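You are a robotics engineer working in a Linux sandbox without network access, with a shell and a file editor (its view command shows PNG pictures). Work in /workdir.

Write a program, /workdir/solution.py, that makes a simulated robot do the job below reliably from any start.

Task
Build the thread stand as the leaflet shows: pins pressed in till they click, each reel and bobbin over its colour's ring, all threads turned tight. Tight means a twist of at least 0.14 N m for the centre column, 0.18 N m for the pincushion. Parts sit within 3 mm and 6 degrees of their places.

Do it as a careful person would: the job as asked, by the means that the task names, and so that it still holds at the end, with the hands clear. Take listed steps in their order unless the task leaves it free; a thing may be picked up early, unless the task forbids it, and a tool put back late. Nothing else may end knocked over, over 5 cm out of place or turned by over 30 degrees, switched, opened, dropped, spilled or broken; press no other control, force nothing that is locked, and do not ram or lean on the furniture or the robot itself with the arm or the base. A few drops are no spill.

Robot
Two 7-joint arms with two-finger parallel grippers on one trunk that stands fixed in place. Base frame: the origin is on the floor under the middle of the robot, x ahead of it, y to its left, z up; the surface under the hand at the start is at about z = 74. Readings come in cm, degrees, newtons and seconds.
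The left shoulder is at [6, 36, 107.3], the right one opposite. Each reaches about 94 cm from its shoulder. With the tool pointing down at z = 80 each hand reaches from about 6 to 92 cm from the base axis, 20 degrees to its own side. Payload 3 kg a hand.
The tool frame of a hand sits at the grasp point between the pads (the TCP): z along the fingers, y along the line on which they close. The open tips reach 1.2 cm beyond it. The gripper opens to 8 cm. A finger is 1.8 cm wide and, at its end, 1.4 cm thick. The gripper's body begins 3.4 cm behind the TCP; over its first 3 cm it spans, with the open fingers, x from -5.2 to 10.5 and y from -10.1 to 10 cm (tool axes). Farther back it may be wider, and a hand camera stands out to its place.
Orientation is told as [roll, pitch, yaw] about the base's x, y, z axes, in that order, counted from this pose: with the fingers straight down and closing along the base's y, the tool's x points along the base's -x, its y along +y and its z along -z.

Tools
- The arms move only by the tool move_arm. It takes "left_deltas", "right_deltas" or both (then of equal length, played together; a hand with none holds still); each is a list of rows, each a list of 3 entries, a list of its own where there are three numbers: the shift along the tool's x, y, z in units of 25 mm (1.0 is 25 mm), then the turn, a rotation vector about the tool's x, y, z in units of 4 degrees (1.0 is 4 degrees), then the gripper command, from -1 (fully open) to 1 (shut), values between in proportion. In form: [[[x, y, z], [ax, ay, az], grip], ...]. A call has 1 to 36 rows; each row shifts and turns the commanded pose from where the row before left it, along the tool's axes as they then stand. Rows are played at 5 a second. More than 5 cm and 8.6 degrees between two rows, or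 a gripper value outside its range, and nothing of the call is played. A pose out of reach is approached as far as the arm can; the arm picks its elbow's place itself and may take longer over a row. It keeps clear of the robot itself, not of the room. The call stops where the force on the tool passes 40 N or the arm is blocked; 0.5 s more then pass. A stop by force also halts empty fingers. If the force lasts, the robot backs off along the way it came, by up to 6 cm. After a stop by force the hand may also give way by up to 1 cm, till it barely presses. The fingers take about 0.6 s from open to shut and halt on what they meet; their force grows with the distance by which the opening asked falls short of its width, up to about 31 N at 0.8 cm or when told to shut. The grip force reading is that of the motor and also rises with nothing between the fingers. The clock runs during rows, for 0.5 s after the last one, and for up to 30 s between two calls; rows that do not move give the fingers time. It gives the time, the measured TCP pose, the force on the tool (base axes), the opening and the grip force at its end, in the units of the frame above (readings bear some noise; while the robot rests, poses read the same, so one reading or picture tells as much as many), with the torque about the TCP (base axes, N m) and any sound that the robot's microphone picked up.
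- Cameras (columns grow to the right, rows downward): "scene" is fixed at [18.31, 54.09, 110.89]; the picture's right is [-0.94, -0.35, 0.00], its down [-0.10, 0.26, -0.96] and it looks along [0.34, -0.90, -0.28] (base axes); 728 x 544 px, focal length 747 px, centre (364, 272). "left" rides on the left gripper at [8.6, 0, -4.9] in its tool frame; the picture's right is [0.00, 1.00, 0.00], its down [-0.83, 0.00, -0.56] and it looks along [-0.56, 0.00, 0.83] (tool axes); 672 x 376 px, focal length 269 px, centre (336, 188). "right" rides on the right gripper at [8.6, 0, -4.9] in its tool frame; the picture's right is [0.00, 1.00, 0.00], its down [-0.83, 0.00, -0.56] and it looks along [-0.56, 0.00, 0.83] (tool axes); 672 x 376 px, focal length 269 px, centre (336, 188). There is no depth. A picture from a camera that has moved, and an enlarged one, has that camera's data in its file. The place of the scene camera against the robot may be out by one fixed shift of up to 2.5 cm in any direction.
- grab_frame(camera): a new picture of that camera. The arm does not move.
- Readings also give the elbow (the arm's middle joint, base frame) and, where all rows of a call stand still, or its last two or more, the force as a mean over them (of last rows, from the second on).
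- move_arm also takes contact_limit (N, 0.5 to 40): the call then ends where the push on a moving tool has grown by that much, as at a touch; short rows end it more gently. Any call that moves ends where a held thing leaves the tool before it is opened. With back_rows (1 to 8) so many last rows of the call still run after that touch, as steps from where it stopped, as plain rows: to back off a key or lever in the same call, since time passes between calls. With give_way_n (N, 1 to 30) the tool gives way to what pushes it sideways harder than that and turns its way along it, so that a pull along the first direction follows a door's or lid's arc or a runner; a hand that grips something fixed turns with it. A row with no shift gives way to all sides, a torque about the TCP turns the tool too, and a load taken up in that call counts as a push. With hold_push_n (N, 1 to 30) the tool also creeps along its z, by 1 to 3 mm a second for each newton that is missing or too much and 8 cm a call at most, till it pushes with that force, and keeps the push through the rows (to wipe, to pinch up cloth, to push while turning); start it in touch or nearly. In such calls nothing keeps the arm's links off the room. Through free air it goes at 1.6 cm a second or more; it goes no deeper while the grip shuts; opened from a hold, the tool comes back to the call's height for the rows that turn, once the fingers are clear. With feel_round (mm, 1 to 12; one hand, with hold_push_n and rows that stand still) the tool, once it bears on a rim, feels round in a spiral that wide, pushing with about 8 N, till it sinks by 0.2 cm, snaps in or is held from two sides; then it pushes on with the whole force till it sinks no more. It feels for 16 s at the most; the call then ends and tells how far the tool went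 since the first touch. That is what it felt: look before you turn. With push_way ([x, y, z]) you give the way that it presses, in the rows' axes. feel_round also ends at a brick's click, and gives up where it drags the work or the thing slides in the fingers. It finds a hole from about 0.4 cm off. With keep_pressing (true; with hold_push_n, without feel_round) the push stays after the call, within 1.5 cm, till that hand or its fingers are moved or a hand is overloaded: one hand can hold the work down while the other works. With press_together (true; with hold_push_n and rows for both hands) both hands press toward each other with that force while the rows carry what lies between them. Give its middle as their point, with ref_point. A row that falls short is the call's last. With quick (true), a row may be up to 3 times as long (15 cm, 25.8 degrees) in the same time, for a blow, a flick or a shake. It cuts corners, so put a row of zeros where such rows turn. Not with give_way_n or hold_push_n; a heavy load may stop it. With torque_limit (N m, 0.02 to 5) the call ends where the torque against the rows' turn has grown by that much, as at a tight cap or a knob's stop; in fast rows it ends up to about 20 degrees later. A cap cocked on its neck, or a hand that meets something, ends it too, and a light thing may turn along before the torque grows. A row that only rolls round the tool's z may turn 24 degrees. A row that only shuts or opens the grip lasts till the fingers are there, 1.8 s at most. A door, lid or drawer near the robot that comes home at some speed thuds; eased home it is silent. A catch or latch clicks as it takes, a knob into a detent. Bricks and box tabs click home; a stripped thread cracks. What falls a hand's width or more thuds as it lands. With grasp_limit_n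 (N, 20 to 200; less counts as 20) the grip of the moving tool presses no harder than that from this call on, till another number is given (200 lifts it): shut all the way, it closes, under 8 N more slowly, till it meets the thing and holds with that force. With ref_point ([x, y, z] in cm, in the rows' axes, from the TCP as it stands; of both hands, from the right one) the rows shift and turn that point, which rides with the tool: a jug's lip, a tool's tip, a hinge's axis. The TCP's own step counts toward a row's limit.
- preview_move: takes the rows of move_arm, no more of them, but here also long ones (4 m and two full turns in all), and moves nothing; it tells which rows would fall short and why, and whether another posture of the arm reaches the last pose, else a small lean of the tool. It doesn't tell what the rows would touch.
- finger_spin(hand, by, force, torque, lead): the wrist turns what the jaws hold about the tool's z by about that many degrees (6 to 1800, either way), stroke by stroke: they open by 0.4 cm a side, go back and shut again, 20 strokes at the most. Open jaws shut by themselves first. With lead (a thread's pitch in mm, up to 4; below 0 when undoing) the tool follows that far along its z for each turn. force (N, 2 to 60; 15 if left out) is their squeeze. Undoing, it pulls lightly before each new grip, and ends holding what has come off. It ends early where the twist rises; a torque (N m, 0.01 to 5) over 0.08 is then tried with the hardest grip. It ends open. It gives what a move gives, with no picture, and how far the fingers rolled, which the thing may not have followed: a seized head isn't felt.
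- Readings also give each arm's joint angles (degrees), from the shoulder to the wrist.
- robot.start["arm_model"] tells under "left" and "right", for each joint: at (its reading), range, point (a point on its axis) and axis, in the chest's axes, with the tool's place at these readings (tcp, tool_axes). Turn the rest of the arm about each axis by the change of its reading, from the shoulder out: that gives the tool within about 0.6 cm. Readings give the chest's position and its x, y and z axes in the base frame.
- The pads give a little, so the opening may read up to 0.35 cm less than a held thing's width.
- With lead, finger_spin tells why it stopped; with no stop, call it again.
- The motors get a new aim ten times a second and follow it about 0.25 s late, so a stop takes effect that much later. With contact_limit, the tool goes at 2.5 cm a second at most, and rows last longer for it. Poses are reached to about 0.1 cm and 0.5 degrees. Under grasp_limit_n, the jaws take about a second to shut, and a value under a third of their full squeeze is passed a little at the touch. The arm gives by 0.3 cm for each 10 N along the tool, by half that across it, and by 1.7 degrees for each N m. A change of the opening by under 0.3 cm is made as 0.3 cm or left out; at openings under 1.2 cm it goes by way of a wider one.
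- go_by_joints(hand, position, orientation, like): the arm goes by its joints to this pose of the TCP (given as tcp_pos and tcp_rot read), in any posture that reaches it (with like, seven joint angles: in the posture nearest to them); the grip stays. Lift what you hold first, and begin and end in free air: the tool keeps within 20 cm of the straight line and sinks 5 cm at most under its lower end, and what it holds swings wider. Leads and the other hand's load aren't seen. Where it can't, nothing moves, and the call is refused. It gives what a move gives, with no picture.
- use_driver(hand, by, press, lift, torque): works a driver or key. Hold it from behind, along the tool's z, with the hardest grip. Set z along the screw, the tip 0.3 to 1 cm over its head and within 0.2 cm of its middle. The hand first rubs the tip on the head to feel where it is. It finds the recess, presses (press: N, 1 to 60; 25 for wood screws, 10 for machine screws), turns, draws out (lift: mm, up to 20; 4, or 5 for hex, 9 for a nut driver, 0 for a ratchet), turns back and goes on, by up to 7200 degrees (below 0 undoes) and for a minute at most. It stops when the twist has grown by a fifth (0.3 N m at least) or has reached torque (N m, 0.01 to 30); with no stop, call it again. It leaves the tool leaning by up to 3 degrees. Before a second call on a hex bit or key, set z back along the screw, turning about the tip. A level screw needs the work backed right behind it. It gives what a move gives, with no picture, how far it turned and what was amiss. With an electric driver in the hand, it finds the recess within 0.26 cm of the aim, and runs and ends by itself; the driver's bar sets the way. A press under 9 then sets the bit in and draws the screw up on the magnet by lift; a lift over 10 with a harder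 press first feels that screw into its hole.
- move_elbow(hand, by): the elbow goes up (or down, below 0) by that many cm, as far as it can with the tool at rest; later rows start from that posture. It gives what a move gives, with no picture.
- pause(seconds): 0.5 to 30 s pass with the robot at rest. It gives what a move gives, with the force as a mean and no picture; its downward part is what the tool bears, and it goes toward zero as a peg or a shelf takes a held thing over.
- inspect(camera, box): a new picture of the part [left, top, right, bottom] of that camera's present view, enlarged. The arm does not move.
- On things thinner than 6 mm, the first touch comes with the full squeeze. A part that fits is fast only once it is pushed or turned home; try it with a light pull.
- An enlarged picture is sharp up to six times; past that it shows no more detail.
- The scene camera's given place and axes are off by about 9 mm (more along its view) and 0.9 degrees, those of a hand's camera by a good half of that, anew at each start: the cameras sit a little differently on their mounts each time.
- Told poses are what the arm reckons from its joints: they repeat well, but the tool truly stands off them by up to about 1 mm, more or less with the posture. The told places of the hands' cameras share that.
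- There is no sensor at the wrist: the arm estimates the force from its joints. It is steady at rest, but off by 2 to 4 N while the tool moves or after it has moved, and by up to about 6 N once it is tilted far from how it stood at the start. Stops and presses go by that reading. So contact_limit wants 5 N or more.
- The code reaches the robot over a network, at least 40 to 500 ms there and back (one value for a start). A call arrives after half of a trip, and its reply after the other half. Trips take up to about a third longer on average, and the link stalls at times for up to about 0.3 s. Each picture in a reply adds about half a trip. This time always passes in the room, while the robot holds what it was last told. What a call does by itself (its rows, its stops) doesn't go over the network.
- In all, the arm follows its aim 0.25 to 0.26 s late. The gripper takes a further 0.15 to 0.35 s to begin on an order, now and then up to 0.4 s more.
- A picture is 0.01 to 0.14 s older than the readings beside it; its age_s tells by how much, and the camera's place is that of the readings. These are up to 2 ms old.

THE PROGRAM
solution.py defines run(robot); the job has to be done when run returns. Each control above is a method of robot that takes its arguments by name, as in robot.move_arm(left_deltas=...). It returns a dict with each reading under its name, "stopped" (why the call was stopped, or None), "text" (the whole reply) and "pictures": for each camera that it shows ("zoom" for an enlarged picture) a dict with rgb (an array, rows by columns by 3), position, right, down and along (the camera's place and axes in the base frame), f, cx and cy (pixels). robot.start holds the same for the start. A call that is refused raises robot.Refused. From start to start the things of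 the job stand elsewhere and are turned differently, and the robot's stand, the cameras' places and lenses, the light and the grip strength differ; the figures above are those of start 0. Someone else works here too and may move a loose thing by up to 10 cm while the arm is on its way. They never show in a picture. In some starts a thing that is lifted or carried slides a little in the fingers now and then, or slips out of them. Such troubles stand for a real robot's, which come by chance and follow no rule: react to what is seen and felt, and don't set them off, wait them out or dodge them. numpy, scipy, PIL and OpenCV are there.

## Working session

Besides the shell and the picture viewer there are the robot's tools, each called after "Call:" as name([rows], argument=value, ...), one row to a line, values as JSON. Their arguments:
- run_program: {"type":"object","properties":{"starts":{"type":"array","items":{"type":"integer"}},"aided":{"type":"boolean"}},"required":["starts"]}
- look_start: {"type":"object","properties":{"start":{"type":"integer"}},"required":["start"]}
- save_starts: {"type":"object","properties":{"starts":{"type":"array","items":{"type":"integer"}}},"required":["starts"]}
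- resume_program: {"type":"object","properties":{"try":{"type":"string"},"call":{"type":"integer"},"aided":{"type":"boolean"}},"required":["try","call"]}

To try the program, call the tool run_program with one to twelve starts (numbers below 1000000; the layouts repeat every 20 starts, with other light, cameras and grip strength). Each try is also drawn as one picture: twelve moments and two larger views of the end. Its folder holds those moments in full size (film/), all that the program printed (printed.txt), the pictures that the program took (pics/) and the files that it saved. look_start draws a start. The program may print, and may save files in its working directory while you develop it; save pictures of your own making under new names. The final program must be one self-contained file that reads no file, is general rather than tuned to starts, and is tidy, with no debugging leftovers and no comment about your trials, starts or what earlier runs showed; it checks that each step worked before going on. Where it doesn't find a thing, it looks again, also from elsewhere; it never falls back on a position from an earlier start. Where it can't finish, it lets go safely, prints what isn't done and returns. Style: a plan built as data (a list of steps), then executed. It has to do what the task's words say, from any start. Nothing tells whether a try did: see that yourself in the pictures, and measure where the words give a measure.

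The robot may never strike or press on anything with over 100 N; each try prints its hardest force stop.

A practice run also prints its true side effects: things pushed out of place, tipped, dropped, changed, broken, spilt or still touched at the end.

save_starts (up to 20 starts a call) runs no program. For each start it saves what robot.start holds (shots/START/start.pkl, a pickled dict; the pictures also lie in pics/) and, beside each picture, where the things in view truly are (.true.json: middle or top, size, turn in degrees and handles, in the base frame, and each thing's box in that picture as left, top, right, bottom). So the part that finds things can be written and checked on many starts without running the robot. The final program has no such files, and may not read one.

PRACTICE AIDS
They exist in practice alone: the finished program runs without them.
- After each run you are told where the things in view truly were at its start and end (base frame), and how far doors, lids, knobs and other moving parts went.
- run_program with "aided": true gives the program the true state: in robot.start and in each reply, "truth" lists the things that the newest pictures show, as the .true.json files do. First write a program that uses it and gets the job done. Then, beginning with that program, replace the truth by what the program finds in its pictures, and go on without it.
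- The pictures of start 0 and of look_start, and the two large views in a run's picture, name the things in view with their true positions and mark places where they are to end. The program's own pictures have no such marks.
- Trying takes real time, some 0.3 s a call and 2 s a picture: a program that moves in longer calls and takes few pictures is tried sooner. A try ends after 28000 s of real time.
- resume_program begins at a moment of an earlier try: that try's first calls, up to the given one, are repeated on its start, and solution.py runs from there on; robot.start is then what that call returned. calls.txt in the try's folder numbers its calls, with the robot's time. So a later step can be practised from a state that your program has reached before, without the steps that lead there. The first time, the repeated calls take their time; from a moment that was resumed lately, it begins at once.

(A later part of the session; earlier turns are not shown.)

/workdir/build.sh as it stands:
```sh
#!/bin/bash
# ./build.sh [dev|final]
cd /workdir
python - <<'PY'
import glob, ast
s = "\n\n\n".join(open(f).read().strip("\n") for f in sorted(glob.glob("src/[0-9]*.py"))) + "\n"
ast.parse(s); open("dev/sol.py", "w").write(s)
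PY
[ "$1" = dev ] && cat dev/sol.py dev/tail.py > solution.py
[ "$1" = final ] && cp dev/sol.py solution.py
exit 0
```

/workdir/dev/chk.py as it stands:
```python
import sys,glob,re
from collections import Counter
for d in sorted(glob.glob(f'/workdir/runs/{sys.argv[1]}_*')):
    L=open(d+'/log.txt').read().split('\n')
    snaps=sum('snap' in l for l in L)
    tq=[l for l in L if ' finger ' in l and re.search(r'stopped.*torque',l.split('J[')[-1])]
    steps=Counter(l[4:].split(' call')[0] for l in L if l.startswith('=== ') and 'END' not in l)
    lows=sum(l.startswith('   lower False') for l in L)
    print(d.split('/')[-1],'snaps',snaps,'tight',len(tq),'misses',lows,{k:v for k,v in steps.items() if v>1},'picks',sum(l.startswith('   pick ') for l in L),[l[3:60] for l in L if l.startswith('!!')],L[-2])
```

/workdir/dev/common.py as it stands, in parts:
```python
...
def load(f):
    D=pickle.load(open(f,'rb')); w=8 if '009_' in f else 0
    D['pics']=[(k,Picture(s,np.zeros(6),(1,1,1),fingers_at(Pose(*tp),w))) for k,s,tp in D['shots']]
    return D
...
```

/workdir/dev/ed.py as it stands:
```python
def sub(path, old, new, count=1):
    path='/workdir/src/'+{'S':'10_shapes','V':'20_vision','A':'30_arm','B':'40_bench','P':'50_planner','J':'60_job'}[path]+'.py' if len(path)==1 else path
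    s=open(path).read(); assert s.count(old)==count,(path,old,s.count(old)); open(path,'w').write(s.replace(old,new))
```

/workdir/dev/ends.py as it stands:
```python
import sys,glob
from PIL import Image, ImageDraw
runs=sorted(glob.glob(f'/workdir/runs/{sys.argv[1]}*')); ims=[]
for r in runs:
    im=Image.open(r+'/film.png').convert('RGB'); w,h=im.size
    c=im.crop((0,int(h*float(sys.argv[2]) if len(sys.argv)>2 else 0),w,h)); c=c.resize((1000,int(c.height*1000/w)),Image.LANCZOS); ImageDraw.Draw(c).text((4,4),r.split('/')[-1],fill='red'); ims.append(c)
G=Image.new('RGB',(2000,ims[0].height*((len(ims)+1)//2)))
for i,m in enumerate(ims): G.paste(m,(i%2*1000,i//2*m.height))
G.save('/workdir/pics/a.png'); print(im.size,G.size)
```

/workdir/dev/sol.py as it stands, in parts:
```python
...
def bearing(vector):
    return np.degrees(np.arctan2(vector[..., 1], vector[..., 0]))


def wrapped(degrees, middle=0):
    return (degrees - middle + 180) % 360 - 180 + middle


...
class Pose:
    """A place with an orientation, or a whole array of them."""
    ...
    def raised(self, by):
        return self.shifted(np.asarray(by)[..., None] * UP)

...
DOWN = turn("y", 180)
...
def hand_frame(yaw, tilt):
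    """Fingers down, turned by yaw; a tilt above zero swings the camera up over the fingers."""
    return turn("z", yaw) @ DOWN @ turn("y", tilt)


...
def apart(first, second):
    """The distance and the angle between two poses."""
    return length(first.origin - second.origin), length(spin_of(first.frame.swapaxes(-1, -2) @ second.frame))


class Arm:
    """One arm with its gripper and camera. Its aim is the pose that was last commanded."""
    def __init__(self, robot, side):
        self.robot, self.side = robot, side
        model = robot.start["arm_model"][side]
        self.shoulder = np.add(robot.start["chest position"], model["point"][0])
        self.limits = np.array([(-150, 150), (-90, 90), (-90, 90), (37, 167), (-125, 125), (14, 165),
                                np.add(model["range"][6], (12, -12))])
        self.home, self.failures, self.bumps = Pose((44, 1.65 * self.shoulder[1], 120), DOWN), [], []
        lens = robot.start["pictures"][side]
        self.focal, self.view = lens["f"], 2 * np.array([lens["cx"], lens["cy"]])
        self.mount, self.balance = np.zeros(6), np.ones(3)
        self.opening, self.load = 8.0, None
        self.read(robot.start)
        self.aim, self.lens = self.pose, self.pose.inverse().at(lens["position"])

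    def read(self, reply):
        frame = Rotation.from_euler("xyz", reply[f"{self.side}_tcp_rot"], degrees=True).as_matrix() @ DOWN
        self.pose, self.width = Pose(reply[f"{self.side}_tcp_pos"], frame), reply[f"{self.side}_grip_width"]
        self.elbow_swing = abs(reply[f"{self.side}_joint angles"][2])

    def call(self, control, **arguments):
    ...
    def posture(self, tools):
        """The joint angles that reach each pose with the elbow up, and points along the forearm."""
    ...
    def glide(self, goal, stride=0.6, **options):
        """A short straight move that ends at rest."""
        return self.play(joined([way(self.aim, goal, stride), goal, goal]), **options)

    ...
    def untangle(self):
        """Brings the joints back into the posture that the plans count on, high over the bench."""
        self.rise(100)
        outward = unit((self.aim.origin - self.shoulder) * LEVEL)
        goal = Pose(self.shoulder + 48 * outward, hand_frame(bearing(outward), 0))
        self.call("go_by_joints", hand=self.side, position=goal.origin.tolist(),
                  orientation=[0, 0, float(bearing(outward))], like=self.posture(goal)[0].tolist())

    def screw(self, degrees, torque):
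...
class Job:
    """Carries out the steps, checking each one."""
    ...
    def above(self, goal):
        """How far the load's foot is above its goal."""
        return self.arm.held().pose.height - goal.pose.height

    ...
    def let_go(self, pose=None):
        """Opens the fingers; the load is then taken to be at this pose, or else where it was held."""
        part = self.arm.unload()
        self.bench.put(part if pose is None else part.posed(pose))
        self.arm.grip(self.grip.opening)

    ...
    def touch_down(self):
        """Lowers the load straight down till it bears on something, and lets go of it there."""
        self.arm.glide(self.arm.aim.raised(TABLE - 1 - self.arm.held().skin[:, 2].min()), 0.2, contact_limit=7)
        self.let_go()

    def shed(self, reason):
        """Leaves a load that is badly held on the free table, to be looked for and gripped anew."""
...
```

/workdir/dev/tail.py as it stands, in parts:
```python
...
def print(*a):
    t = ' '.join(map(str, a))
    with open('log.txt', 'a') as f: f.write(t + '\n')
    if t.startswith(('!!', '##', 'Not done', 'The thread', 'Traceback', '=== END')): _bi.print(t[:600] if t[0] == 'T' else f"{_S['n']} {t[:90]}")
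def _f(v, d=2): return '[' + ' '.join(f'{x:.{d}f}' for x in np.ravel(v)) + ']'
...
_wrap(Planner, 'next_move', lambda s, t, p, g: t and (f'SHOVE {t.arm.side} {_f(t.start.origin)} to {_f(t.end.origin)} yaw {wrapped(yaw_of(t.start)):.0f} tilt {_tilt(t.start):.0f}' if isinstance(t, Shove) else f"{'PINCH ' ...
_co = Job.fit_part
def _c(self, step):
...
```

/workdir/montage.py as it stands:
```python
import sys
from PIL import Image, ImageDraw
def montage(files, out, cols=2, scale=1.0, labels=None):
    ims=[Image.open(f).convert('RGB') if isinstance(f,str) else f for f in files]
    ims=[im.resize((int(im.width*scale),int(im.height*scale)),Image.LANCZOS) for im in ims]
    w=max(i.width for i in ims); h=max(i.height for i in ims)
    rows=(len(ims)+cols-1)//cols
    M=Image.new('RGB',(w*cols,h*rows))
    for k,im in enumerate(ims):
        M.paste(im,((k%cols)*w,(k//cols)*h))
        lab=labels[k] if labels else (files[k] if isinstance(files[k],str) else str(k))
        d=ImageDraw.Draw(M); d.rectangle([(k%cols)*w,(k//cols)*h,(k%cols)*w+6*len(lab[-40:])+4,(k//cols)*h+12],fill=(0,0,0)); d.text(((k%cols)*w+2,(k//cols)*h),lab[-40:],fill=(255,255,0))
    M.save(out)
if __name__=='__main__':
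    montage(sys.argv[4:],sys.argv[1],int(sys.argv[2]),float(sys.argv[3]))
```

```bash
cd /workdir && grep -B9 -A5 " go_by_ {" runs/048_start116/log.txt | cut -c1-300 | head -64
```

```text
   88 t351 r move_a10 {'contact_limit': 7} [49.59 -32.69 82.53] [0.1 0.3 97.5] F[-1 -2 -1] w0.50 J[-12 12 14 149 -9 20 -86] stopped in row 6 (right hand): touch
   89 t353 r move_a6 {'contact_limit': 13} [49.62 -32.69 82.34] [0.1 0.3 97.5] F[-2 -1 1] w0.50 J[-12 12 14 149 -10 20 -86] stopped in row 5 (right hand): touch
   lower True above 0.53 lead 1.00 gap 0.00 foot [-0.13 -0.05] load [0.07 0.03 6.60] (3s)
   90 t355 r move_a8 {'hold_push_n': 20} [49.73 -32.72 81.62] [0.1 0.4 97.6] F[-8 -2 18] w0.50 J[-11 14 13 148 -11 19 -85] heard: snap
   91 t357 r move_a3  [49.68 -32.73 81.65] [0.5 0.4 97.7] F[-1 -1 1] w1.81 J[-11 14 14 148 -11 19 -85] 
=== pin for the blue ring call 91 wall 405
   next_move pin for the blue ring right cost 1.9 yaw 80 tilt 0 roll 0 direct 
   92 t364 r move_a26  [59.53 -6.45 84.59] [0.0 -0.1 80.0] F[0 1 0] w1.81 J[11 30 18 114 -15 38 -41] 
   93 t366 r move_a10  [59.52 -6.50 100.04] [0.0 -0.1 80.0] F[0 1 -2] w1.81 J[8 16 22 110 -7 56 -46] 
   94 t368 r go_by_ {'position': [48.04532308830544, -12.787927662162964, 107.3], 'orientation': [0, 0, 28.892525694180573], 'like': [28.89252569418058, -11.519244867990073, -0.0, 131.29822232649082, 1.5796400822539383e-15, 60.221022541473914, 0.0]} [48.07 -12.80 107.27] [0.1 0.1 28.8] F[1 1 -2] w1.
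   95 t372 r move_a16  [59.49 -6.46 85.26] [-0.3 0.0 80.1] F[-0 1 -0] w1.81 J[25 28 4 114 -3 38 -49] 
   96 picture pick/new
   refit pin for the blue ring True [59.47 -6.39 74.60] ax[0.00 -0.00 1.00] [0.70 1.00 1.00] 
   track_stand True [53.41 -26.65 74.01] -92.7 [0.55 0.60] 
   97 t374 r move_a3  [59.44 -6.37 85.25] [-0.3 0.0 80.1] F[1 0 -2] w1.81 J[25 28 4 114 -3 38 -49] 
--
  105 t391 r move_a5  [56.69 -32.98 83.23] [-0.4 -0.2 77.5] F[0 -0 1] w0.50 J[6 18 -2 136 2 25 -75] 
  106 t393 r move_a9 {'contact_limit': 7} [56.71 -32.96 82.39] [-0.4 -0.2 77.5] F[1 -1 -2] w0.50 J[6 19 -2 136 2 24 -76] stopped in row 7 (right hand): touch
   lower True above 0.52 lead 1.00 gap 0.00 foot [0.04 0.03] load [0.03 0.04 6.66] 
  107 t396 r move_a8 {'hold_push_n': 20} [56.84 -32.94 81.67] [-0.4 -0.3 77.5] F[-1 3 16] w0.50 J[5 21 -2 135 2 24 -76] heard: snap
  108 t398 r move_a3  [56.79 -32.92 81.68] [-0.4 -0.3 77.5] F[4 2 2] w1.81 J[5 20 -2 136 2 24 -76] 
=== pin for the yellow ring call 108 wall 436
   next_move pin for the yellow ring right cost 1.8 yaw 100 tilt -0 roll 0 direct 
  109 t404 r move_a22  [59.28 -1.42 84.38] [0.2 0.4 100.1] F[0 -0 0] w1.81 J[26 33 7 108 -7 40 -63] 
  110 t406 r move_a10  [59.22 -1.47 99.97] [0.2 0.4 100.1] F[0 -0 -2] w1.81 J[24 19 10 104 -4 58 -64] 
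  111 t408 r go_by_ {'position': [46.285663366267784, -9.85192403420551, 107.3], 'orientation': [0, 0, 32.97922582652695], 'like': [32.97922582652695, -11.519244867990036, -0.0, 131.2982223264908, 1.2259328000443893e-30, 60.221022541473914, 0.0]} [46.24 -9.87 107.31] [-0.1 -0.3 32.9] F[4 -1 -2] w1.8
  112 t412 r move_a17  [59.37 -1.45 85.15] [0.5 0.1 99.9] F[1 0 -0] w1.81 J[28 32 5 107 -4 41 -64] 
  113 picture pick/new
   refit pin for the yellow ring True [59.42 -1.38 74.60] ax[0.00 -0.00 1.00] [0.70 1.00 1.00] 
   track_stand True [53.41 -26.66 74.01] -92.6 [0.53 0.51] 
  114 t414 r move_a3  [59.33 -1.36 85.12] [0.5 0.1 99.9] F[1 1 1] w1.81 J[28 32 5 107 -4 41 -64] 
--
  120 t427 r move_a5  [57.34 -20.55 83.31] [0.7 0.1 97.5] F[2 1 2] w0.50 J[14 22 2 130 -2 30 -80] 
  121 t430 r move_a10 {'contact_limit': 7} [57.40 -20.56 82.39] [0.7 0.1 97.5] F[1 -1 2] w0.50 J[14 23 2 129 -2 29 -79] stopped in row 9 (right hand): touch
   lower True above 0.49 lead 1.00 gap 0.00 foot [0.00 -0.05] load [0.06 0.02 6.69] 
  122 t432 r move_a8 {'hold_push_n': 20} [57.48 -20.52 81.86] [0.7 0.2 97.5] F[-3 -1 19] w0.50 J[14 24 2 129 -2 28 -79] heard: snap
  123 t434 r move_a3  [57.40 -20.53 81.86] [0.8 0.1 97.5] F[1 0 1] w1.81 J[14 24 2 129 -2 28 -79] 
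=== pin for the red ring call 123 wall 464
   next_move pin for the red ring right cost 1.9 yaw 80 tilt 0 roll 0 direct 
  124 t439 r move_a18  [59.43 3.53 84.36] [0.1 -0.2 80.2] F[-1 -2 1] w1.81 J[33 37 4 101 -3 43 -42] 
  125 t441 r move_a10  [59.34 3.58 99.99] [0.1 -0.2 80.2] F[1 -1 -1] w1.81 J[34 24 3 96 -1 60 -43] 
  126 t443 r go_by_ {'position': [44.60903999582828, -7.433791982116158, 107.3], 'orientation': [0, 0, 36.49215149447153], 'like': [36.49215149447153, -11.51924486798996, -0.0, 131.2982223264907, -1.5796400822539387e-15, 60.221022541473914, 0.0]} [44.56 -7.44 107.30] [-0.1 0.0 36.5] F[0 1 0] w1.81 J
  127 t447 r move_a17  [59.45 3.58 85.19] [0.0 -0.2 80.1] F[-1 1 -1] w1.81 J[32 36 5 100 -4 44 -41] 
  128 picture pick/new
   refit pin for the red ring True [59.40 3.58 74.60] ax[0.00 -0.00 1.00] [0.74 1.00 1.00] 
   track_stand True [53.37 -26.68 74.01] -92.7  
  129 t449 r move_a3  [59.42 3.65 85.20] [0.0 -0.2 80.1] F[-0 0 0] w1.81 J[32 36 5 100 -4 44 -41] 
--
  135 t463 r move_a7  [50.13 -20.28 83.26] [0.2 -0.2 77.3] F[1 -1 0] w0.50 J[18 14 2 143 -0 23 -58] 
  136 t465 r move_a10 {'contact_limit': 7} [50.16 -20.28 82.34] [0.3 -0.1 77.3] F[-0 -1 0] w0.50 J[18 15 2 143 -0 22 -58] stopped in row 8 (right hand): touch
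   lower True above 0.52 lead 1.00 gap 0.00 foot [0.02 0.01] load [0.03 0.05 6.61] 
  137 t467 r move_a8 {'hold_push_n': 20} [50.29 -20.12 81.67] [0.2 -0.3 77.3] F[-3 -0 18] w0.50 J[18 16 2 143 -0 21 -58] heard: snap
  138 t469 r move_a3  [50.26 -20.11 81.68] [0.4 -0.2 77.3] F[1 -1 2] w1.81 J[18 16 2 143 -0 21 -57] 
=== green reel call 138 wall 490
   next_move green reel right cost 2.8 yaw 90 tilt -0 roll 0 direct 
  139 t473 r move_a15  [44.10 -10.68 81.07] [-0.1 0.3 89.9] F[2 0 -1] w4.40 J[26 16 7 145 -7 19 -51] 
  140 t476 r move_a12  [44.04 -10.75 99.93] [-0.1 0.3 89.9] F[2 1 -4] w4.40 J[24 -10 10 141 2 49 -58] 
  141 t479 r go_by_ {'position': [46.00036062535372, -9.4174179668737, 107.3], 'orientation': [0, 0, 33.59969570894664], 'like': [33.59969570894665, -11.519244867990544, -0.0, 131.2982223264913, 3.159280164507878e-15, 60.221022541473914, 0.0]} [45.99 -9.43 107.34] [-0.3 -0.1 33.3] F[1 0 -1] w4.40 J[
  142 t482 r move_a16  [44.18 -10.50 81.78] [0.3 -0.2 90.2] F[1 -2 0] w4.40 J[31 15 2 145 -1 20 -56] 
  143 picture pick/new
   refit green reel True [44.25 -10.53 74.00] ax[0.00 -0.00 1.00] [0.89 0.88 1.00] 
   track_stand True [53.37 -26.69 74.01] -92.9  
  144 t485 r move_a3  [44.15 -10.44 81.74] [0.3 -0.2 90.2] F[2 -1 0] w4.40 J[32 15 2 145 -1 20 -56] 
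```

```bash
cd /workdir/dev && cat > t99.py <<'EOF'
from common import *
import re
np.set_printoptions(precision=1,suppress=True,linewidth=220)
class R: start=pickle.load(open(sorted(glob.glob('/workdir/shots/*/start.pkl'))[0],'rb'))
arms={'l':Arm(R,'left'),'r':Arm(R,'right')}
pat=re.compile(r'^\s*(\d+) t\d+ ([lr]) move_a\S* (?:\{.*?\})? \[(.*?)\] \[(.*?)\] F\[.*?\] w\S+ J\[(.*?)\]')
D={'l':[],'r':[]}
for f in sorted(glob.glob('/workdir/runs/04*/log.txt')):
    for l in open(f):
        m=pat.match(l)
        if m:
            p,r,J=(np.array(m[i].split(),float) for i in (3,4,5))
            pose=Pose(p,Rotation.from_euler('xyz',r,degrees=True).as_matrix()@DOWN)
            D[m[2]].append(np.r_[arms[m[2]].posture(pose)[0],J])
for s,v in D.items():
    v=np.array(v); M,J=v[:,:7],v[:,7:]; ok=np.abs(J[:,2])<15
    print(s,len(v),'J7 reading range',J[:,6].min(),J[:,6].max(),arms[s].limits[6])
    for sign in (1,-1):
        print('  sign',sign,'median |diff|',np.median(np.abs(wrapped(M*np.where(np.arange(7)%2,1,sign)-J))[ok],0))
    print('  unwrapped J7 mismatches (>180):',[(np.abs(sg*M[:,6]-J[:,6])>180).sum() for sg in (1,-1)])
    print('  hist J7',np.histogram(J[:,6],np.arange(-210,131,20))[0])
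EOF
python t99.py
```

```text
l 824 J7 reading range -121.0 120.0 [-197.  107.]
  sign 1 median |diff| [102.1   0.4   8.    0.3  13.2   0.5 111.7]
  sign -1 median |diff| [5.2 0.4 8.  0.3 5.7 0.5 1.9]
  unwrapped J7 mismatches (>180): [np.int64(59), np.int64(0)]
  hist J7 [  0   0   0   0   4   3 135 131  85 186  80  17  62  19  52   6  44]
r 9964 J7 reading range -203.0 108.0 [-197.  107.]
  sign 1 median |diff| [5.1 0.3 5.  0.3 3.9 0.3 2.4]
  sign -1 median |diff| [32.9  0.3  5.   0.3  4.4  0.3 86.2]
  unwrapped J7 mismatches (>180): [np.int64(0), np.int64(1802)]
  hist J7 [  18   48  227  375  409  570 1292 1139 1249  995 1264 1250  670  219  170   69    0]
```

```bash
cd /workdir/dev && cat > e.py <<'EOF'
from ed import sub
sub('A','''        self.limits = np.array([(-150, 150), (-90, 90), (-90, 90), (37, 167), (-125, 125), (14, 165),
                                np.add(model["range"][6], (12, -12))])
''','''        self.senses = np.where(np.arange(7) % 2, 1, np.sign(model["axis"][0][2]))  # One arm mirrors the other.
        self.limits = np.array([(-150, 150), (-90, 90), (-90, 90), (37, 167), (-125, 125), (14, 165),
                                np.sort(self.senses[6] * np.add(model["range"][6], (12, -12)))])
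''')
sub('A','''        goal = Pose(self.shoulder + 48 * outward, hand_frame(bearing(outward), 0))
        self.call("go_by_joints", hand=self.side, position=goal.origin.tolist(),
                  orientation=[0, 0, float(bearing(outward))], like=self.posture(goal)[0].tolist())
''','''        goal = Pose(self.shoulder + 48 * outward, hand_frame(bearing(outward), 0))
        self.call("go_by_joints", hand=self.side, position=goal.origin.tolist(),
                  orientation=[0, 0, float(bearing(outward))], like=(self.senses * self.posture(goal)[0]).tolist())
''')
sub('J','''            self.let_go()
        elif self.above(goal) < 0.2:''','''            self.let_go()
            self.arm.glide(self.arm.aim.raised(3.5), 1)  # The arm's aim is true again only after a move.
        elif self.above(goal) < 0.2:''')
EOF
python e.py && cd .. && ./build.sh dev && awk 'length>120' dev/sol.py; grep -A7 "stopped: the twist" runs/048_start116/log.txt | cut -c1-220 | head -12; cd dev; export OMP_NUM_THREADS=1 OPENBLAS_NUM_THREADS=1; cat t56.py
```

```text
   61 t298 r finger {'by': 720.0, 'force': 20, 'torque': 0.25, 'lead': 1.25} [53.43 -26.68 84.35] [0.0 -0.1 55.6] F[-0 -1 -0] w4.79 J[-4 14 14 141 -8 26 -39] fingers rolled: 678.0 | strokes: 7 | stopped: the twist at the
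   62 t299 r move_a3  [53.43 -26.68 84.35] [0.0 -0.1 55.6] F[-0 -1 -0] w4.40 J[-4 14 14 141 -8 26 -39] 
=== pin for the green ring call 62 wall 347
   next_move pin for the green ring right cost 2.1 yaw 100 tilt -0 roll 0 direct 
   63 t304 r move_a19  [59.40 -11.41 85.20] [-0.2 0.2 99.9] F[-0 1 0] w1.79 J[3 27 22 119 -17 37 -64] 
   64 picture pick/new
   refit pin for the green ring True [59.44 -11.36 74.60] ax[0.00 -0.00 1.00] [0.72 1.00 1.00] 
   track_stand True [53.37 -26.64 74.01] -92.6 [0.51 0.36] [0.54 0.55] 
--
  322 t1064 r finger {'by': 720.0, 'force': 20, 'torque': 0.3, 'lead': 1.25} [53.44 -26.69 88.39] [0.2 -0.7 -20.6] F[-1 -1 0] w6.17 J[10 8 1 141 -0 31 32] fingers rolled: 2.0 | strokes: 2 | stopped: the twist at the wris
  323 t1066 r move_a3  [53.44 -26.69 88.39] [0.2 -0.7 -20.6] F[-1 -1 0] w5.38 J[10 8 1 141 -0 31 32] 
  324 t1069 r move_a15  [49.00 -19.18 95.44] [0.0 -10.1 -59.0] F[2 -2 -2] w5.38 J[16 -5 8 144 -14 41 94] 
# whole job planned offline on every layout, with routes
from common import *
from t47 import R, tilt
np.set_printoptions(precision=0,suppress=True,linewidth=220)
def first_bench(run):
    RR=recs(run); n=[k for k in sorted(RR) if RR[k]['tag'].startswith('pick')][0]; return rec_bench(RR[n])
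def simulate(b):
    job=Job(R); job.bench=b; pl=job.planner=Planner(b,job.arms,job.planner.grips); out=[]
    for a in job.arms: a.aim=a.pose=a.home
    def go(a,goal,opening,tag):
        for o in job.arms:
            if o is not a and apart(o.aim,o.home)[0]>5: go(o,o.home,o.opening,'home')
        try: legs=joined(a.route(goal,b.cloud(),opening)); e=a.ease(legs,b.cloud()).min(); 
        except Trouble as t: out.append(f'!!NOROUTE {tag} {a.side[0]} {a.aim.origin}->{goal.origin}'); e=0
        if e<-2: out.append(f'({tag} e{e:.0f})')
        a.aim=a.pose=goal; a.opening=opening
    def do(t,label):
        a=t.arm; go(a,t.pick.raised(HOVER),t.grip.opening,label+' pick'); a.aim=a.pose=t.pick; a.opening=1.0
        a.load=t.part.posed(t.pick.inverse()@t.part.pose); b.forget(t.part.name)
        place,gap=pl.placing(a,t.goal,t.grip); go(a,place.raised(t.goal.lead+LIFT-gap),1.0,label+' place')
        a.load=None; a.opening=t.grip.opening; a.aim=a.pose=place.raised(3.5); b.put(t.part.posed(t.goal.pose))
        e=a.ease(t.pick,b.cloud())
        if a.side=='left' or t.cost>5.5 or label[0]=='*' or e<3: out.append(f'{label}:{a.side[0]} c{t.cost:.1f} t{tilt(t.pick):.0f} e{e:.0f}/{a.ease(place,b.cloud()):.0f} {t.part.centre[:2]}')
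    for step in PLAN:
        part,later=b[step.part],Planner(b.copy(),pl.arms,pl.grips)
        if part not in b.loose(): continue
        for e in PLAN[:PLAN.index(step)]: later.bench.mount(e.part,'base',Pose((*e.place,e.height)))
        now,lat=(least_cost(p.picks(part,step.grip)) for p in (pl,later))
        if lat>max(now+1,3) and (t:=pl.relay(part,step.grip,later.onward(step.grip,job.seat(step)))): do(t,'*out '+step.part)
    for step in PLAN:
        for k in range(6):
            goal=job.seat(step); t=pl.next_move(b[step.part],goal)
            if not t or isinstance(t,Shove): out.append(f'!!FAIL {step.part} {b[step.part].centre}'); break
            do(t,('' if t.goal is goal or step.shape is COLUMN else '*relay ')+t.part.name)
            if t.goal is goal: break
        b.mount(step.part,'base',Pose((*step.place,step.height)))
    return out
if __name__=='__main__':
    runs={}
    for d in sorted(glob.glob('/workdir/runs/02[0-5]_*/recs.pkl')): name=d.split('/')[-2]; runs[int(name.split('start')[1])%20]=name
    for lay in sorted(runs)[int(sys.argv[1])::2]:
        t0=time.time(); print(lay,' | '.join(simulate(first_bench(runs[lay]))),f'({time.time()-t0:.0f}s)',flush=True)
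```

Call:
run_program(starts=[119,122,123,124,125,126])

```text
start 119: the program ran to its end; ended at 1230 s after 373 calls; force stops 0; side effects: none; picture: runs/049_start119/film.png
truly, at the start (base frame, cm): stand base middle [46.0, -21.5, 75.8], turned -90.0 degrees; red reel middle [35.6, -40.2, 76.1], turned -103.0 degrees; red bobbin middle [31.8, -15.3, 74.6], turned -158.0 degrees; yellow reel middle [38.0, -6.3, 76.1], turned -68.0 degrees; yellow bobbin middle [32.3, -21.9, 74.6], turned -143.0 degrees; blue reel middle [44.0, -1.1, 76.1], turned 119.0 degrees; blue bobbin middle [32.8, -45.4, 74.6], turned 31.0 degrees; green reel middle [57.8, 2.7, 76.1], turned 129.0 degrees; green bobbin middle [40.3, -34.2, 74.6], turned -5.0 degrees; thimble middle [57.7, -32.4, 75.1], turned -148.0 degrees; button dish middle [51.6, -44.3, 74.9], turned -142.0 degrees; reel pin middle [49.5, 8.5, 78.4], turned 90.0 degrees; reel pin middle [49.5, 3.5, 78.4], turned 90.0 degrees; reel pin middle [49.5, -1.5, 78.4], turned 90.0 degrees; reel pin middle [49.5, -6.5, 78.4], turned 90.0 degrees; centre column middle [61.7, -13.3, 75.6], turned 48.0 degrees
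truly, at the end (base frame, cm): stand base middle [46.0, -21.5, 75.8], turned -90.0 degrees; red reel middle [42.4, -15.3, 78.6], turned 57.0 degrees; red bobbin middle [42.3, -15.3, 81.3], turned 170.0 degrees; yellow reel middle [49.5, -15.3, 78.6], turned -58.0 degrees; yellow bobbin middle [49.6, -15.3, 81.3], turned -104.0 degrees; blue reel middle [49.7, -27.7, 78.6], turned 150.0 degrees; blue bobbin middle [49.5, -27.7, 81.3], turned 26.0 degrees; green reel middle [42.3, -27.6, 78.6], turned 128.0 degrees; green bobbin middle [42.4, -27.7, 81.3], turned -13.0 degrees; thimble middle [41.3, -21.5, 77.3], turned 143.0 degrees; button dish middle [46.0, -21.5, 85.6], turned -142.0 degrees; reel pin middle [42.4, -15.3, 79.0], turned 95.0 degrees; reel pin middle [49.6, -15.3, 79.0], turned 89.0 degrees; reel pin middle [49.6, -27.7, 79.0], turned 91.0 degrees; reel pin middle [42.4, -27.7, 79.0], turned 88.0 degrees; centre column middle [46.0, -21.5, 81.3], turned -79.0 degrees
121 !! the pin for the red ring slipped out of the fingers
171 !! the blue reel slipped out of the fingers
The thread stand is built.
373 === END calls 373 wall 1033

start 122: the program ran to its end; ended at 1086 s after 319 calls; force stops 0; side effects: none; picture: runs/049_start122/film.png
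truly, at the start (base frame, cm): stand base middle [44.3, -20.1, 75.8], turned -84.0 degrees; red reel middle [58.9, 2.9, 76.1], turned -19.0 degrees; red bobbin middle [57.1, -26.3, 74.6], turned 80.0 degrees; yellow reel middle [33.0, -8.7, 76.1], turned -17.0 degrees; yellow bobbin middle [60.9, 10.7, 74.6], turned -75.0 degrees; blue reel middle [44.3, 9.5, 76.1], turned -57.0 degrees; blue bobbin middle [31.3, -13.9, 74.6], turned 12.0 degrees; green reel middle [44.0, -5.6, 76.1], turned 77.0 degrees; green bobbin middle [44.3, -0.1, 74.6], turned -6.0 degrees; thimble middle [62.9, -18.3, 75.1], turned -23.0 degrees; button dish middle [57.8, -43.4, 74.9], turned -105.0 degrees; reel pin middle [49.5, 8.5, 78.4], turned 90.0 degrees; reel pin middle [49.5, 3.5, 78.4], turned 90.0 degrees; reel pin middle [49.5, -1.5, 78.4], turned 90.0 degrees; reel pin middle [49.5, -6.5, 78.4], turned 90.0 degrees; centre column middle [43.2, -45.8, 75.6], turned -11.0 degrees
truly, at the end (base frame, cm): stand base middle [44.2, -20.1, 75.8], turned -84.0 degrees; red reel middle [40.1, -14.4, 78.6], turned -24.0 degrees; red bobbin middle [40.0, -14.3, 81.3], turned 88.0 degrees; yellow reel middle [47.2, -13.6, 78.6], turned -21.0 degrees; yellow bobbin middle [47.2, -13.5, 81.3], turned -78.0 degrees; blue reel middle [48.6, -25.9, 78.6], turned -60.0 degrees; blue bobbin middle [48.5, -25.8, 81.3], turned 29.0 degrees; green reel middle [41.3, -26.6, 78.6], turned 63.0 degrees; green bobbin middle [41.4, -26.6, 81.3], turned 2.0 degrees; thimble middle [39.5, -20.6, 77.3], turned -19.0 degrees; button dish middle [44.3, -20.1, 85.6], turned -108.0 degrees; reel pin middle [40.0, -14.3, 79.0], turned 86.0 degrees; reel pin middle [47.2, -13.5, 79.0], turned 88.0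 degrees; reel pin middle [48.5, -25.8, 79.0], turned 85.0 degrees; reel pin middle [41.3, -26.6, 79.0], turned 87.0 degrees; centre column middle [44.2, -20.1, 81.3], turned -81.0 degrees
282 !! not in the expected place: pincushion
The thread stand is built.
319 === END calls 319 wall 956

start 123: the program ran to its end; ended at 1045 s after 291 calls; force stops 0; side effects: none; picture: runs/049_start123/film.png
truly, at the start (base frame, cm): stand base middle [66.2, -29.0, 75.8], turned 160.0 degrees; red reel middle [54.2, 0.4, 76.1], turned 13.0 degrees; red bobbin middle [50.0, -16.1, 74.6], turned -89.0 degrees; yellow reel middle [70.8, 6.2, 76.1], turned -172.0 degrees; yellow bobbin middle [58.2, -6.3, 74.6], turned -121.0 degrees; blue reel middle [48.4, -1.0, 76.1], turned 29.0 degrees; blue bobbin middle [57.9, -14.8, 74.6], turned 146.0 degrees; green reel middle [44.9, -22.5, 76.1], turned 7.0 degrees; green bobbin middle [51.0, -30.9, 74.6], turned 27.0 degrees; thimble middle [70.8, -45.2, 75.1], turned -140.0 degrees; button dish middle [59.2, -46.6, 74.9], turned -180.0 degrees; reel pin middle [64.5, -1.5, 78.4], turned 90.0 degrees; reel pin middle [64.5, -6.5, 78.4], turned 90.0 degrees; reel pin middle [64.5, -11.5, 78.4], turned 90.0 degrees; reel pin middle [64.5, -16.5, 78.4], turned 90.0 degrees; centre column middle [55.2, -59.2, 75.6], turned 11.0 degrees
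truly, at the end (base frame, cm): stand base middle [66.2, -29.0, 75.8], turned 160.0 degrees; red reel middle [73.3, -27.6, 78.6], turned 14.0 degrees; red bobbin middle [73.2, -27.6, 81.3], turned -88.0 degrees; yellow reel middle [70.9, -34.5, 78.6], turned 179.0 degrees; yellow bobbin middle [70.8, -34.5, 81.3], turned -122.0 degrees; blue reel middle [59.2, -30.4, 78.6], turned 39.0 degrees; blue bobbin middle [59.2, -30.4, 81.3], turned 145.0 degrees; green reel middle [61.6, -23.5, 78.6], turned 8.0 degrees; green bobbin middle [61.6, -23.5, 81.3], turned -22.0 degrees; thimble middle [67.8, -24.5, 77.3], turned 1.0 degrees; button dish middle [66.3, -29.0, 85.6], turned -174.0 degrees; reel pin middle [73.3, -27.7, 79.0], turned 91.0 degrees; reel pin middle [70.9, -34.5, 79.0], turned 80.0 degrees; reel pin middle [59.2, -30.3, 79.0], turned 132.0 degrees; reel pin middle [61.6, -23.5, 79.0], turned 110.0 degrees; centre column middle [66.2, -29.0, 81.3], turned -112.0 degrees
37 !! not in the expected place: centre column
The thread stand is built.
291 === END calls 291 wall 917

start 124: the program ran to its end; ended at 1302 s after 334 calls; force stops 0; side effects: none; picture: runs/049_start124/film.png
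truly, at the start (base frame, cm): stand base middle [62.0, -21.8, 75.8], turned -91.0 degrees; red reel middle [76.9, -17.7, 76.1], turned 176.0 degrees; red bobbin middle [60.1, -47.1, 74.6], turned -33.0 degrees; yellow reel middle [51.6, 3.8, 76.1], turned -59.0 degrees; yellow bobbin middle [44.7, -21.0, 74.6], turned -29.0 degrees; blue reel middle [51.0, -12.5, 76.1], turned -58.0 degrees; blue bobbin middle [51.0, -41.7, 74.6], turned 120.0 degrees; green reel middle [75.0, -12.1, 76.1], turned 118.0 degrees; green bobbin middle [49.3, -20.5, 74.6], turned 56.0 degrees; thimble middle [51.2, -33.0, 75.1], turned -64.0 degrees; button dish middle [71.6, -44.7, 74.9], turned 91.0 degrees; reel pin middle [64.5, 8.5, 78.4], turned 90.0 degrees; reel pin middle [64.5, 3.5, 78.4], turned 90.0 degrees; reel pin middle [64.5, -1.5, 78.4], turned 90.0 degrees; reel pin middle [64.5, -6.5, 78.4], turned 90.0 degrees; centre column middle [51.6, -6.6, 75.6], turned -6.0 degrees
truly, at the end (base frame, cm): stand base middle [61.9, -21.8, 75.8], turned -91.0 degrees; red reel middle [58.4, -15.6, 78.6], turned -165.0 degrees; red bobbin middle [58.5, -15.5, 81.3], turned -22.0 degrees; blue reel middle [65.4, -28.2, 78.6], turned -68.0 degrees; blue bobbin middle [65.3, -28.0, 81.3], turned 119.0 degrees; green reel middle [58.3, -27.9, 78.6], turned 137.0 degrees; green bobbin middle [58.2, -27.9, 81.3], turned 64.0 degrees; thimble middle [57.1, -21.7, 77.3], turned -56.0 degrees; button dish middle [61.8, -21.8, 85.6], turned 87.0 degrees; reel pin middle [65.4, -28.1, 79.0], turned 90.0 degrees; reel pin middle [58.2, -27.9, 79.0], turned 100.0 degrees; centre column middle [61.9, -21.8, 81.3], turned -104.0 degrees; pincushion middle [61.9, -21.8, 87.7], turned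 -45.0 degrees
286 !! the pincushion slipped out of the fingers
The thread stand is built.
334 === END calls 334 wall 1021

start 125: the program ran to its end; ended at 1090 s after 290 calls; force stops 0; side effects: none; picture: runs/049_start125/film.png
truly, at the start (base frame, cm): stand base middle [57.0, -24.9, 75.8], turned 92.0 degrees; red reel middle [53.6, -0.5, 76.1], turned -111.0 degrees; red bobbin middle [41.0, -52.0, 74.6], turned -169.0 degrees; yellow reel middle [47.1, -6.5, 76.1], turned 76.0 degrees; yellow bobbin middle [42.2, 1.9, 74.6], turned -111.0 degrees; blue reel middle [64.8, -5.4, 76.1], turned -85.0 degrees; blue bobbin middle [68.3, -19.5, 74.6], turned -101.0 degrees; green reel middle [53.7, -7.7, 76.1], turned 152.0 degrees; green bobbin middle [40.4, -27.4, 74.6], turned 60.0 degrees; thimble middle [42.7, -42.1, 75.1], turned -85.0 degrees; button dish middle [51.7, -44.3, 74.9], turned 80.0 degrees; reel pin middle [59.5, 3.5, 78.4], turned 90.0 degrees; reel pin middle [59.5, -1.5, 78.4], turned 90.0 degrees; reel pin middle [59.5, -6.5, 78.4], turned 90.0 degrees; reel pin middle [59.5, -11.5, 78.4], turned 90.0 degrees; centre column middle [42.2, -20.2, 75.6], turned 173.0 degrees
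truly, at the end (base frame, cm): stand base middle [57.0, -24.9, 75.8], turned 92.0 degrees; red reel middle [60.9, -31.0, 78.6], turned -121.0 degrees; red bobbin middle [60.9, -30.9, 81.3], turned -166.0 degrees; yellow reel middle [53.6, -31.3, 78.6], turned 87.0 degrees; yellow bobbin middle [53.7, -31.3, 81.3], turned -101.0 degrees; blue reel middle [53.2, -18.9, 78.6], turned -53.0 degrees; blue bobbin middle [53.2, -18.8, 81.3], turned -120.0 degrees; green reel middle [60.5, -18.6, 78.6], turned 115.0 degrees; green bobbin middle [60.5, -18.6, 81.3], turned 61.0 degrees; thimble middle [61.6, -24.8, 77.3], turned -21.0 degrees; button dish middle [57.1, -25.0, 85.6], turned 90.0 degrees; reel pin middle [60.8, -31.0, 79.0], turned 91.0 degrees; reel pin middle [53.6, -31.2, 79.0], turned 90.0 degrees; reel pin middle [53.2, -18.8, 79.0], turned 92.0 degrees; reel pin middle [60.4, -18.6, 79.0], turned 83.0 degrees; centre column middle [57.0, -24.9, 81.3], turned -18.0 degrees
The thread stand is built.
290 === END calls 290 wall 965

start 126: the program ran to its end; ended at 1204 s after 320 calls; force stops 0; side effects: none; picture: runs/049_start126/film.png
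truly, at the start (base frame, cm): stand base middle [60.9, -22.6, 75.8], turned -95.0 degrees; red reel middle [51.7, 11.1, 76.1], turned -138.0 degrees; red bobbin middle [51.1, 3.6, 74.6], turned 14.0 degrees; yellow reel middle [58.1, 14.3, 76.1], turned 144.0 degrees; yellow bobbin middle [81.9, 6.0, 74.6], turned 119.0 degrees; blue reel middle [55.4, -4.1, 76.1], turned -113.0 degrees; blue bobbin middle [53.6, -46.6, 74.6], turned -172.0 degrees; green reel middle [76.9, -23.8, 76.1], turned 145.0 degrees; green bobbin middle [49.2, -29.4, 74.6], turned -103.0 degrees; thimble middle [49.8, -19.2, 75.1], turned 139.0 degrees; button dish middle [65.8, -44.6, 74.9], turned -18.0 degrees; reel pin middle [64.5, 8.5, 78.4], turned 90.0 degrees; reel pin middle [64.5, 3.5, 78.4], turned 90.0 degrees; reel pin middle [64.5, -1.5, 78.4], turned 90.0 degrees; reel pin middle [64.5, -6.5, 78.4], turned 90.0 degrees; centre column middle [46.1, -38.0, 75.6], turned -173.0 degrees
truly, at the end (base frame, cm): stand base middle [60.9, -22.6, 75.8], turned -95.0 degrees; red reel middle [58.0, -16.2, 78.6], turned -133.0 degrees; red bobbin middle [57.9, -16.2, 81.3], turned 18.0 degrees; yellow reel middle [65.1, -16.9, 78.6], turned 169.0 degrees; yellow bobbin middle [65.1, -16.8, 81.3], turned 14.0 degrees; blue reel middle [64.0, -29.2, 78.6], turned -94.0 degrees; blue bobbin middle [63.9, -29.2, 81.3], turned -158.0 degrees; green reel middle [56.7, -28.5, 78.6], turned 158.0 degrees; green bobbin middle [56.7, -28.5, 81.3], turned -71.0 degrees; thimble middle [56.2, -22.2, 77.3], turned 152.0 degrees; button dish middle [60.9, -22.7, 85.6], turned 1.0 degrees; reel pin middle [57.9, -16.1, 79.0], turned 93.0 degrees; reel pin middle [65.1, -16.8, 79.0], turned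 95.0 degrees; reel pin middle [63.9, -29.1, 79.0], turned 93.0 degrees; reel pin middle [56.7, -28.5, 79.0], turned 96.0 degrees; centre column middle [60.9, -22.6, 81.3], turned 110.0 degrees
269 !! the button dish slipped out of the fingers
The thread stand is built.
320 === END calls 320 wall 1015
```

```bash
cd /workdir && python dev/chk.py 049; grep -c " go_by_ {" runs/049*/log.txt; grep -c " move_e " runs/049*/log.txt; grep -h "out of reach" runs/049*/log.txt | grep -v move_e | cut -c1-250; grep -A3 "heard: snap" runs/049_start125/log.txt | cut -c1-150; python dev/ends.py 049 0.6
```

```text
049_start119 snaps 4 tight 2 misses 0 {'centre column': 3, 'pin for the red ring': 2, 'blue reel': 2, 'thimble': 2} picks 21 ['the pin for the red ring slipped out of the fingers', 'the blue reel slipped out of the fingers'] === END calls 373 wall 1033
049_start122 snaps 4 tight 2 misses 0 {'centre column': 2, 'pincushion': 2} picks 17 ['not in the expected place: pincushion'] === END calls 319 wall 956
049_start123 snaps 4 tight 2 misses 0 {'centre column': 3} picks 17 ['not in the expected place: centre column'] === END calls 291 wall 917
049_start124 snaps 4 tight 2 misses 0 {'centre column': 4, 'pincushion': 3} picks 21 ['the pincushion slipped out of the fingers'] === END calls 334 wall 1021
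049_start125 snaps 4 tight 2 misses 0 {'centre column': 2} picks 18 [] === END calls 290 wall 965
049_start126 snaps 4 tight 2 misses 0 {'centre column': 3, 'button dish': 2} picks 19 ['the button dish slipped out of the fingers'] === END calls 320 wall 1015
runs/049_start119/log.txt:0
runs/049_start122/log.txt:1
runs/049_start123/log.txt:0
runs/049_start124/log.txt:0
runs/049_start125/log.txt:0
runs/049_start126/log.txt:0
runs/049_start119/log.txt:5
runs/049_start122/log.txt:6
runs/049_start123/log.txt:1
runs/049_start124/log.txt:5
runs/049_start125/log.txt:5
runs/049_start126/log.txt:4
   86 t402 r move_a8 {'hold_push_n': 20} [60.48 -18.61 81.91] [-0.2 0.2 101.8] F[-7 -1 20] w0.48 J[19 27 -2 122 1 30 -85] heard: snap
   87 t404 r move_a3  [60.41 -18.63 81.93] [-0.1 0.2 101.8] F[-2 1 2] w1.78 J[19 27 -1 122 1 30 -85] 
   88 t406 r move_a6  [60.42 -18.65 84.51] [-0.1 0.2 101.8] F[-1 1 -1] w1.78 J[19 24 -1 123 1 33 -84] 
=== pin for the blue ring call 88 wall 384
--
   98 t430 r move_a8 {'hold_push_n': 20} [53.21 -18.77 81.91] [-0.5 0.2 81.4] F[-6 -1 19] w0.48 J[25 20 -4 137 2 23 -63] heard: snap
   99 t433 r move_a3  [53.19 -18.76 81.91] [-0.4 0.2 81.5] F[-2 0 1] w1.78 J[24 19 -4 137 3 24 -63] 
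  100 t435 r move_a6  [53.08 -18.79 84.55] [-0.4 0.2 81.5] F[-2 2 -1] w1.78 J[25 15 -4 137 2 27 -62] 
=== pin for the yellow ring call 100 wall 403
--
  111 t466 r move_a8 {'hold_push_n': 20} [53.71 -31.23 81.94] [-0.2 -0.1 101.5] F[-6 -0 21] w0.48 J[13 17 -7 141 6 22 -100] heard: snap
  112 t468 r move_a3  [53.67 -31.24 81.92] [0.0 0.0 101.5] F[-0 0 0] w1.78 J[13 17 -7 141 5 22 -100] 
  113 t470 r move_a6  [53.60 -31.25 84.52] [0.0 0.0 101.5] F[-1 -0 -2] w1.78 J[14 13 -7 142 4 26 -98] 
=== pin for the red ring call 113 wall 427
--
  125 t504 r move_a8 {'hold_push_n': 20} [60.93 -30.92 81.80] [0.0 -0.1 -18.4] F[-4 -1 19] w0.48 J[24 26 -17 126 16 29 13] heard: snap
  126 t506 r move_a3  [60.93 -30.93 81.80] [-0.1 0.0 -18.4] F[-1 -0 3] w1.78 J[24 26 -17 126 15 29 13] 
  127 t508 r move_a6  [60.77 -30.96 84.44] [-0.1 0.0 -18.4] F[-1 0 1] w1.78 J[25 23 -19 127 13 32 14] 
=== green reel call 127 wall 452
(1280, 1000) (2000, 936)
```

View /workdir/pics/a.png

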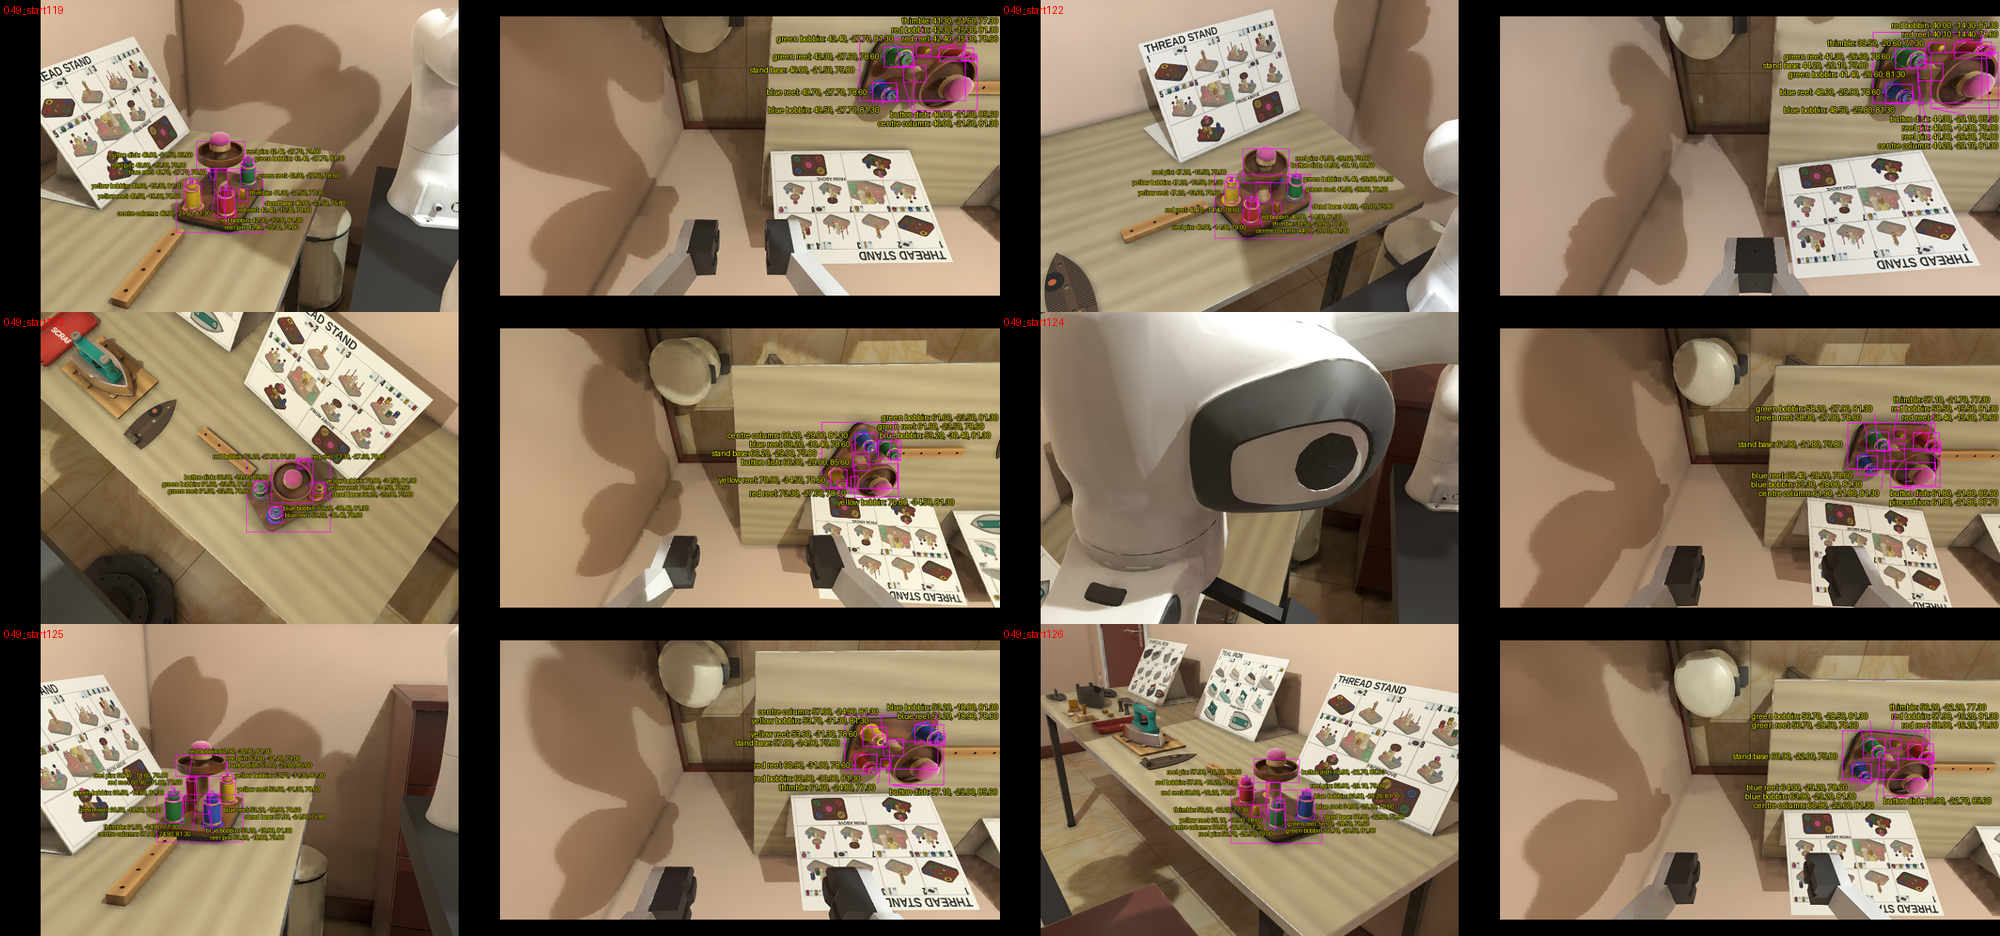

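```bash
cd /workdir && grep -B8 -A3 " go_by_ {" runs/049_start122/log.txt | cut -c1-260; python - <<'EOF'
s=open('dev/tail.py').read()
add='''_rd = Arm.read
def _r(self, reply):
    _rd(self, reply)
    if hasattr(self, 'aim'):
        d, a = apart(self.pose, self.aim)
        if (d > 0.25 or a > 1.2) and not reply['stopped'] and 'fingers rolled' not in reply and 'snap' not in reply['text']: print(f'   MISS {_f(self.pose.origin - self.aim.origin)} {a:.1f}')
Arm.read = _r
'''
s=s.replace("_co = Job.fit_part",add+"_co = Job.fit_part")
open('dev/tail.py','w').write(s)
EOF
```

```text
  187 picture leave/rest
   track_stand True [44.28 -20.07 74.02] -83.8 [0.11 0.21] [0.84 0.70] 
=== blue bobbin call 187 wall 571
   next_move blue bobbin right cost 3.6 yaw -40 tilt 0 roll 0 direct 
  188 t632 r move_a36  [31.34 -13.98 87.80] [0.2 0.2 -40.1] F[1 -1 0] w3.28 J[-28 -53 83 162 71 57 34] 
  189 t635 r move_a11  [31.36 -13.92 79.40] [0.2 0.0 -40.1] F[-1 -1 1] w3.28 J[-44 -50 106 158 87 48 25] 
  190 t637 r move_e {'by': 30} [31.39 -13.96 79.40] [0.2 0.0 -40.1] F[-1 -1 -1] w3.28 J[-91 -12 144 163 45 10 49] right hand out of reach, approached as far as the arm can: row 1
  191 t641 r move_a13  [31.39 -13.94 99.99] [0.2 0.1 -40.1] F[-1 -1 -0] w3.28 J[-98 43 137 160 -33 59 107] 
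  192 t646 r go_by_ {'position': [42.23716662368646, -4.543463619988721, 107.31], 'orientation': [0, 0, 40.961582608333075], 'like': [40.961582608333075, -11.519244867991167, -0.0, 131.298222326492, 3.1592801645078852e-15, 60.22102254147385, 0.0]} [42.23 -4.54
  193 t650 r move_a18  [31.18 -13.84 79.57] [0.2 0.2 -39.9] F[1 -2 0] w3.28 J[34 8 6 166 -5 6 85] 
  194 picture pick/new
   refit blue bobbin True [31.37 -13.92 74.00] ax[0.00 0.00 1.00] [0.91 1.00 1.00] 
```

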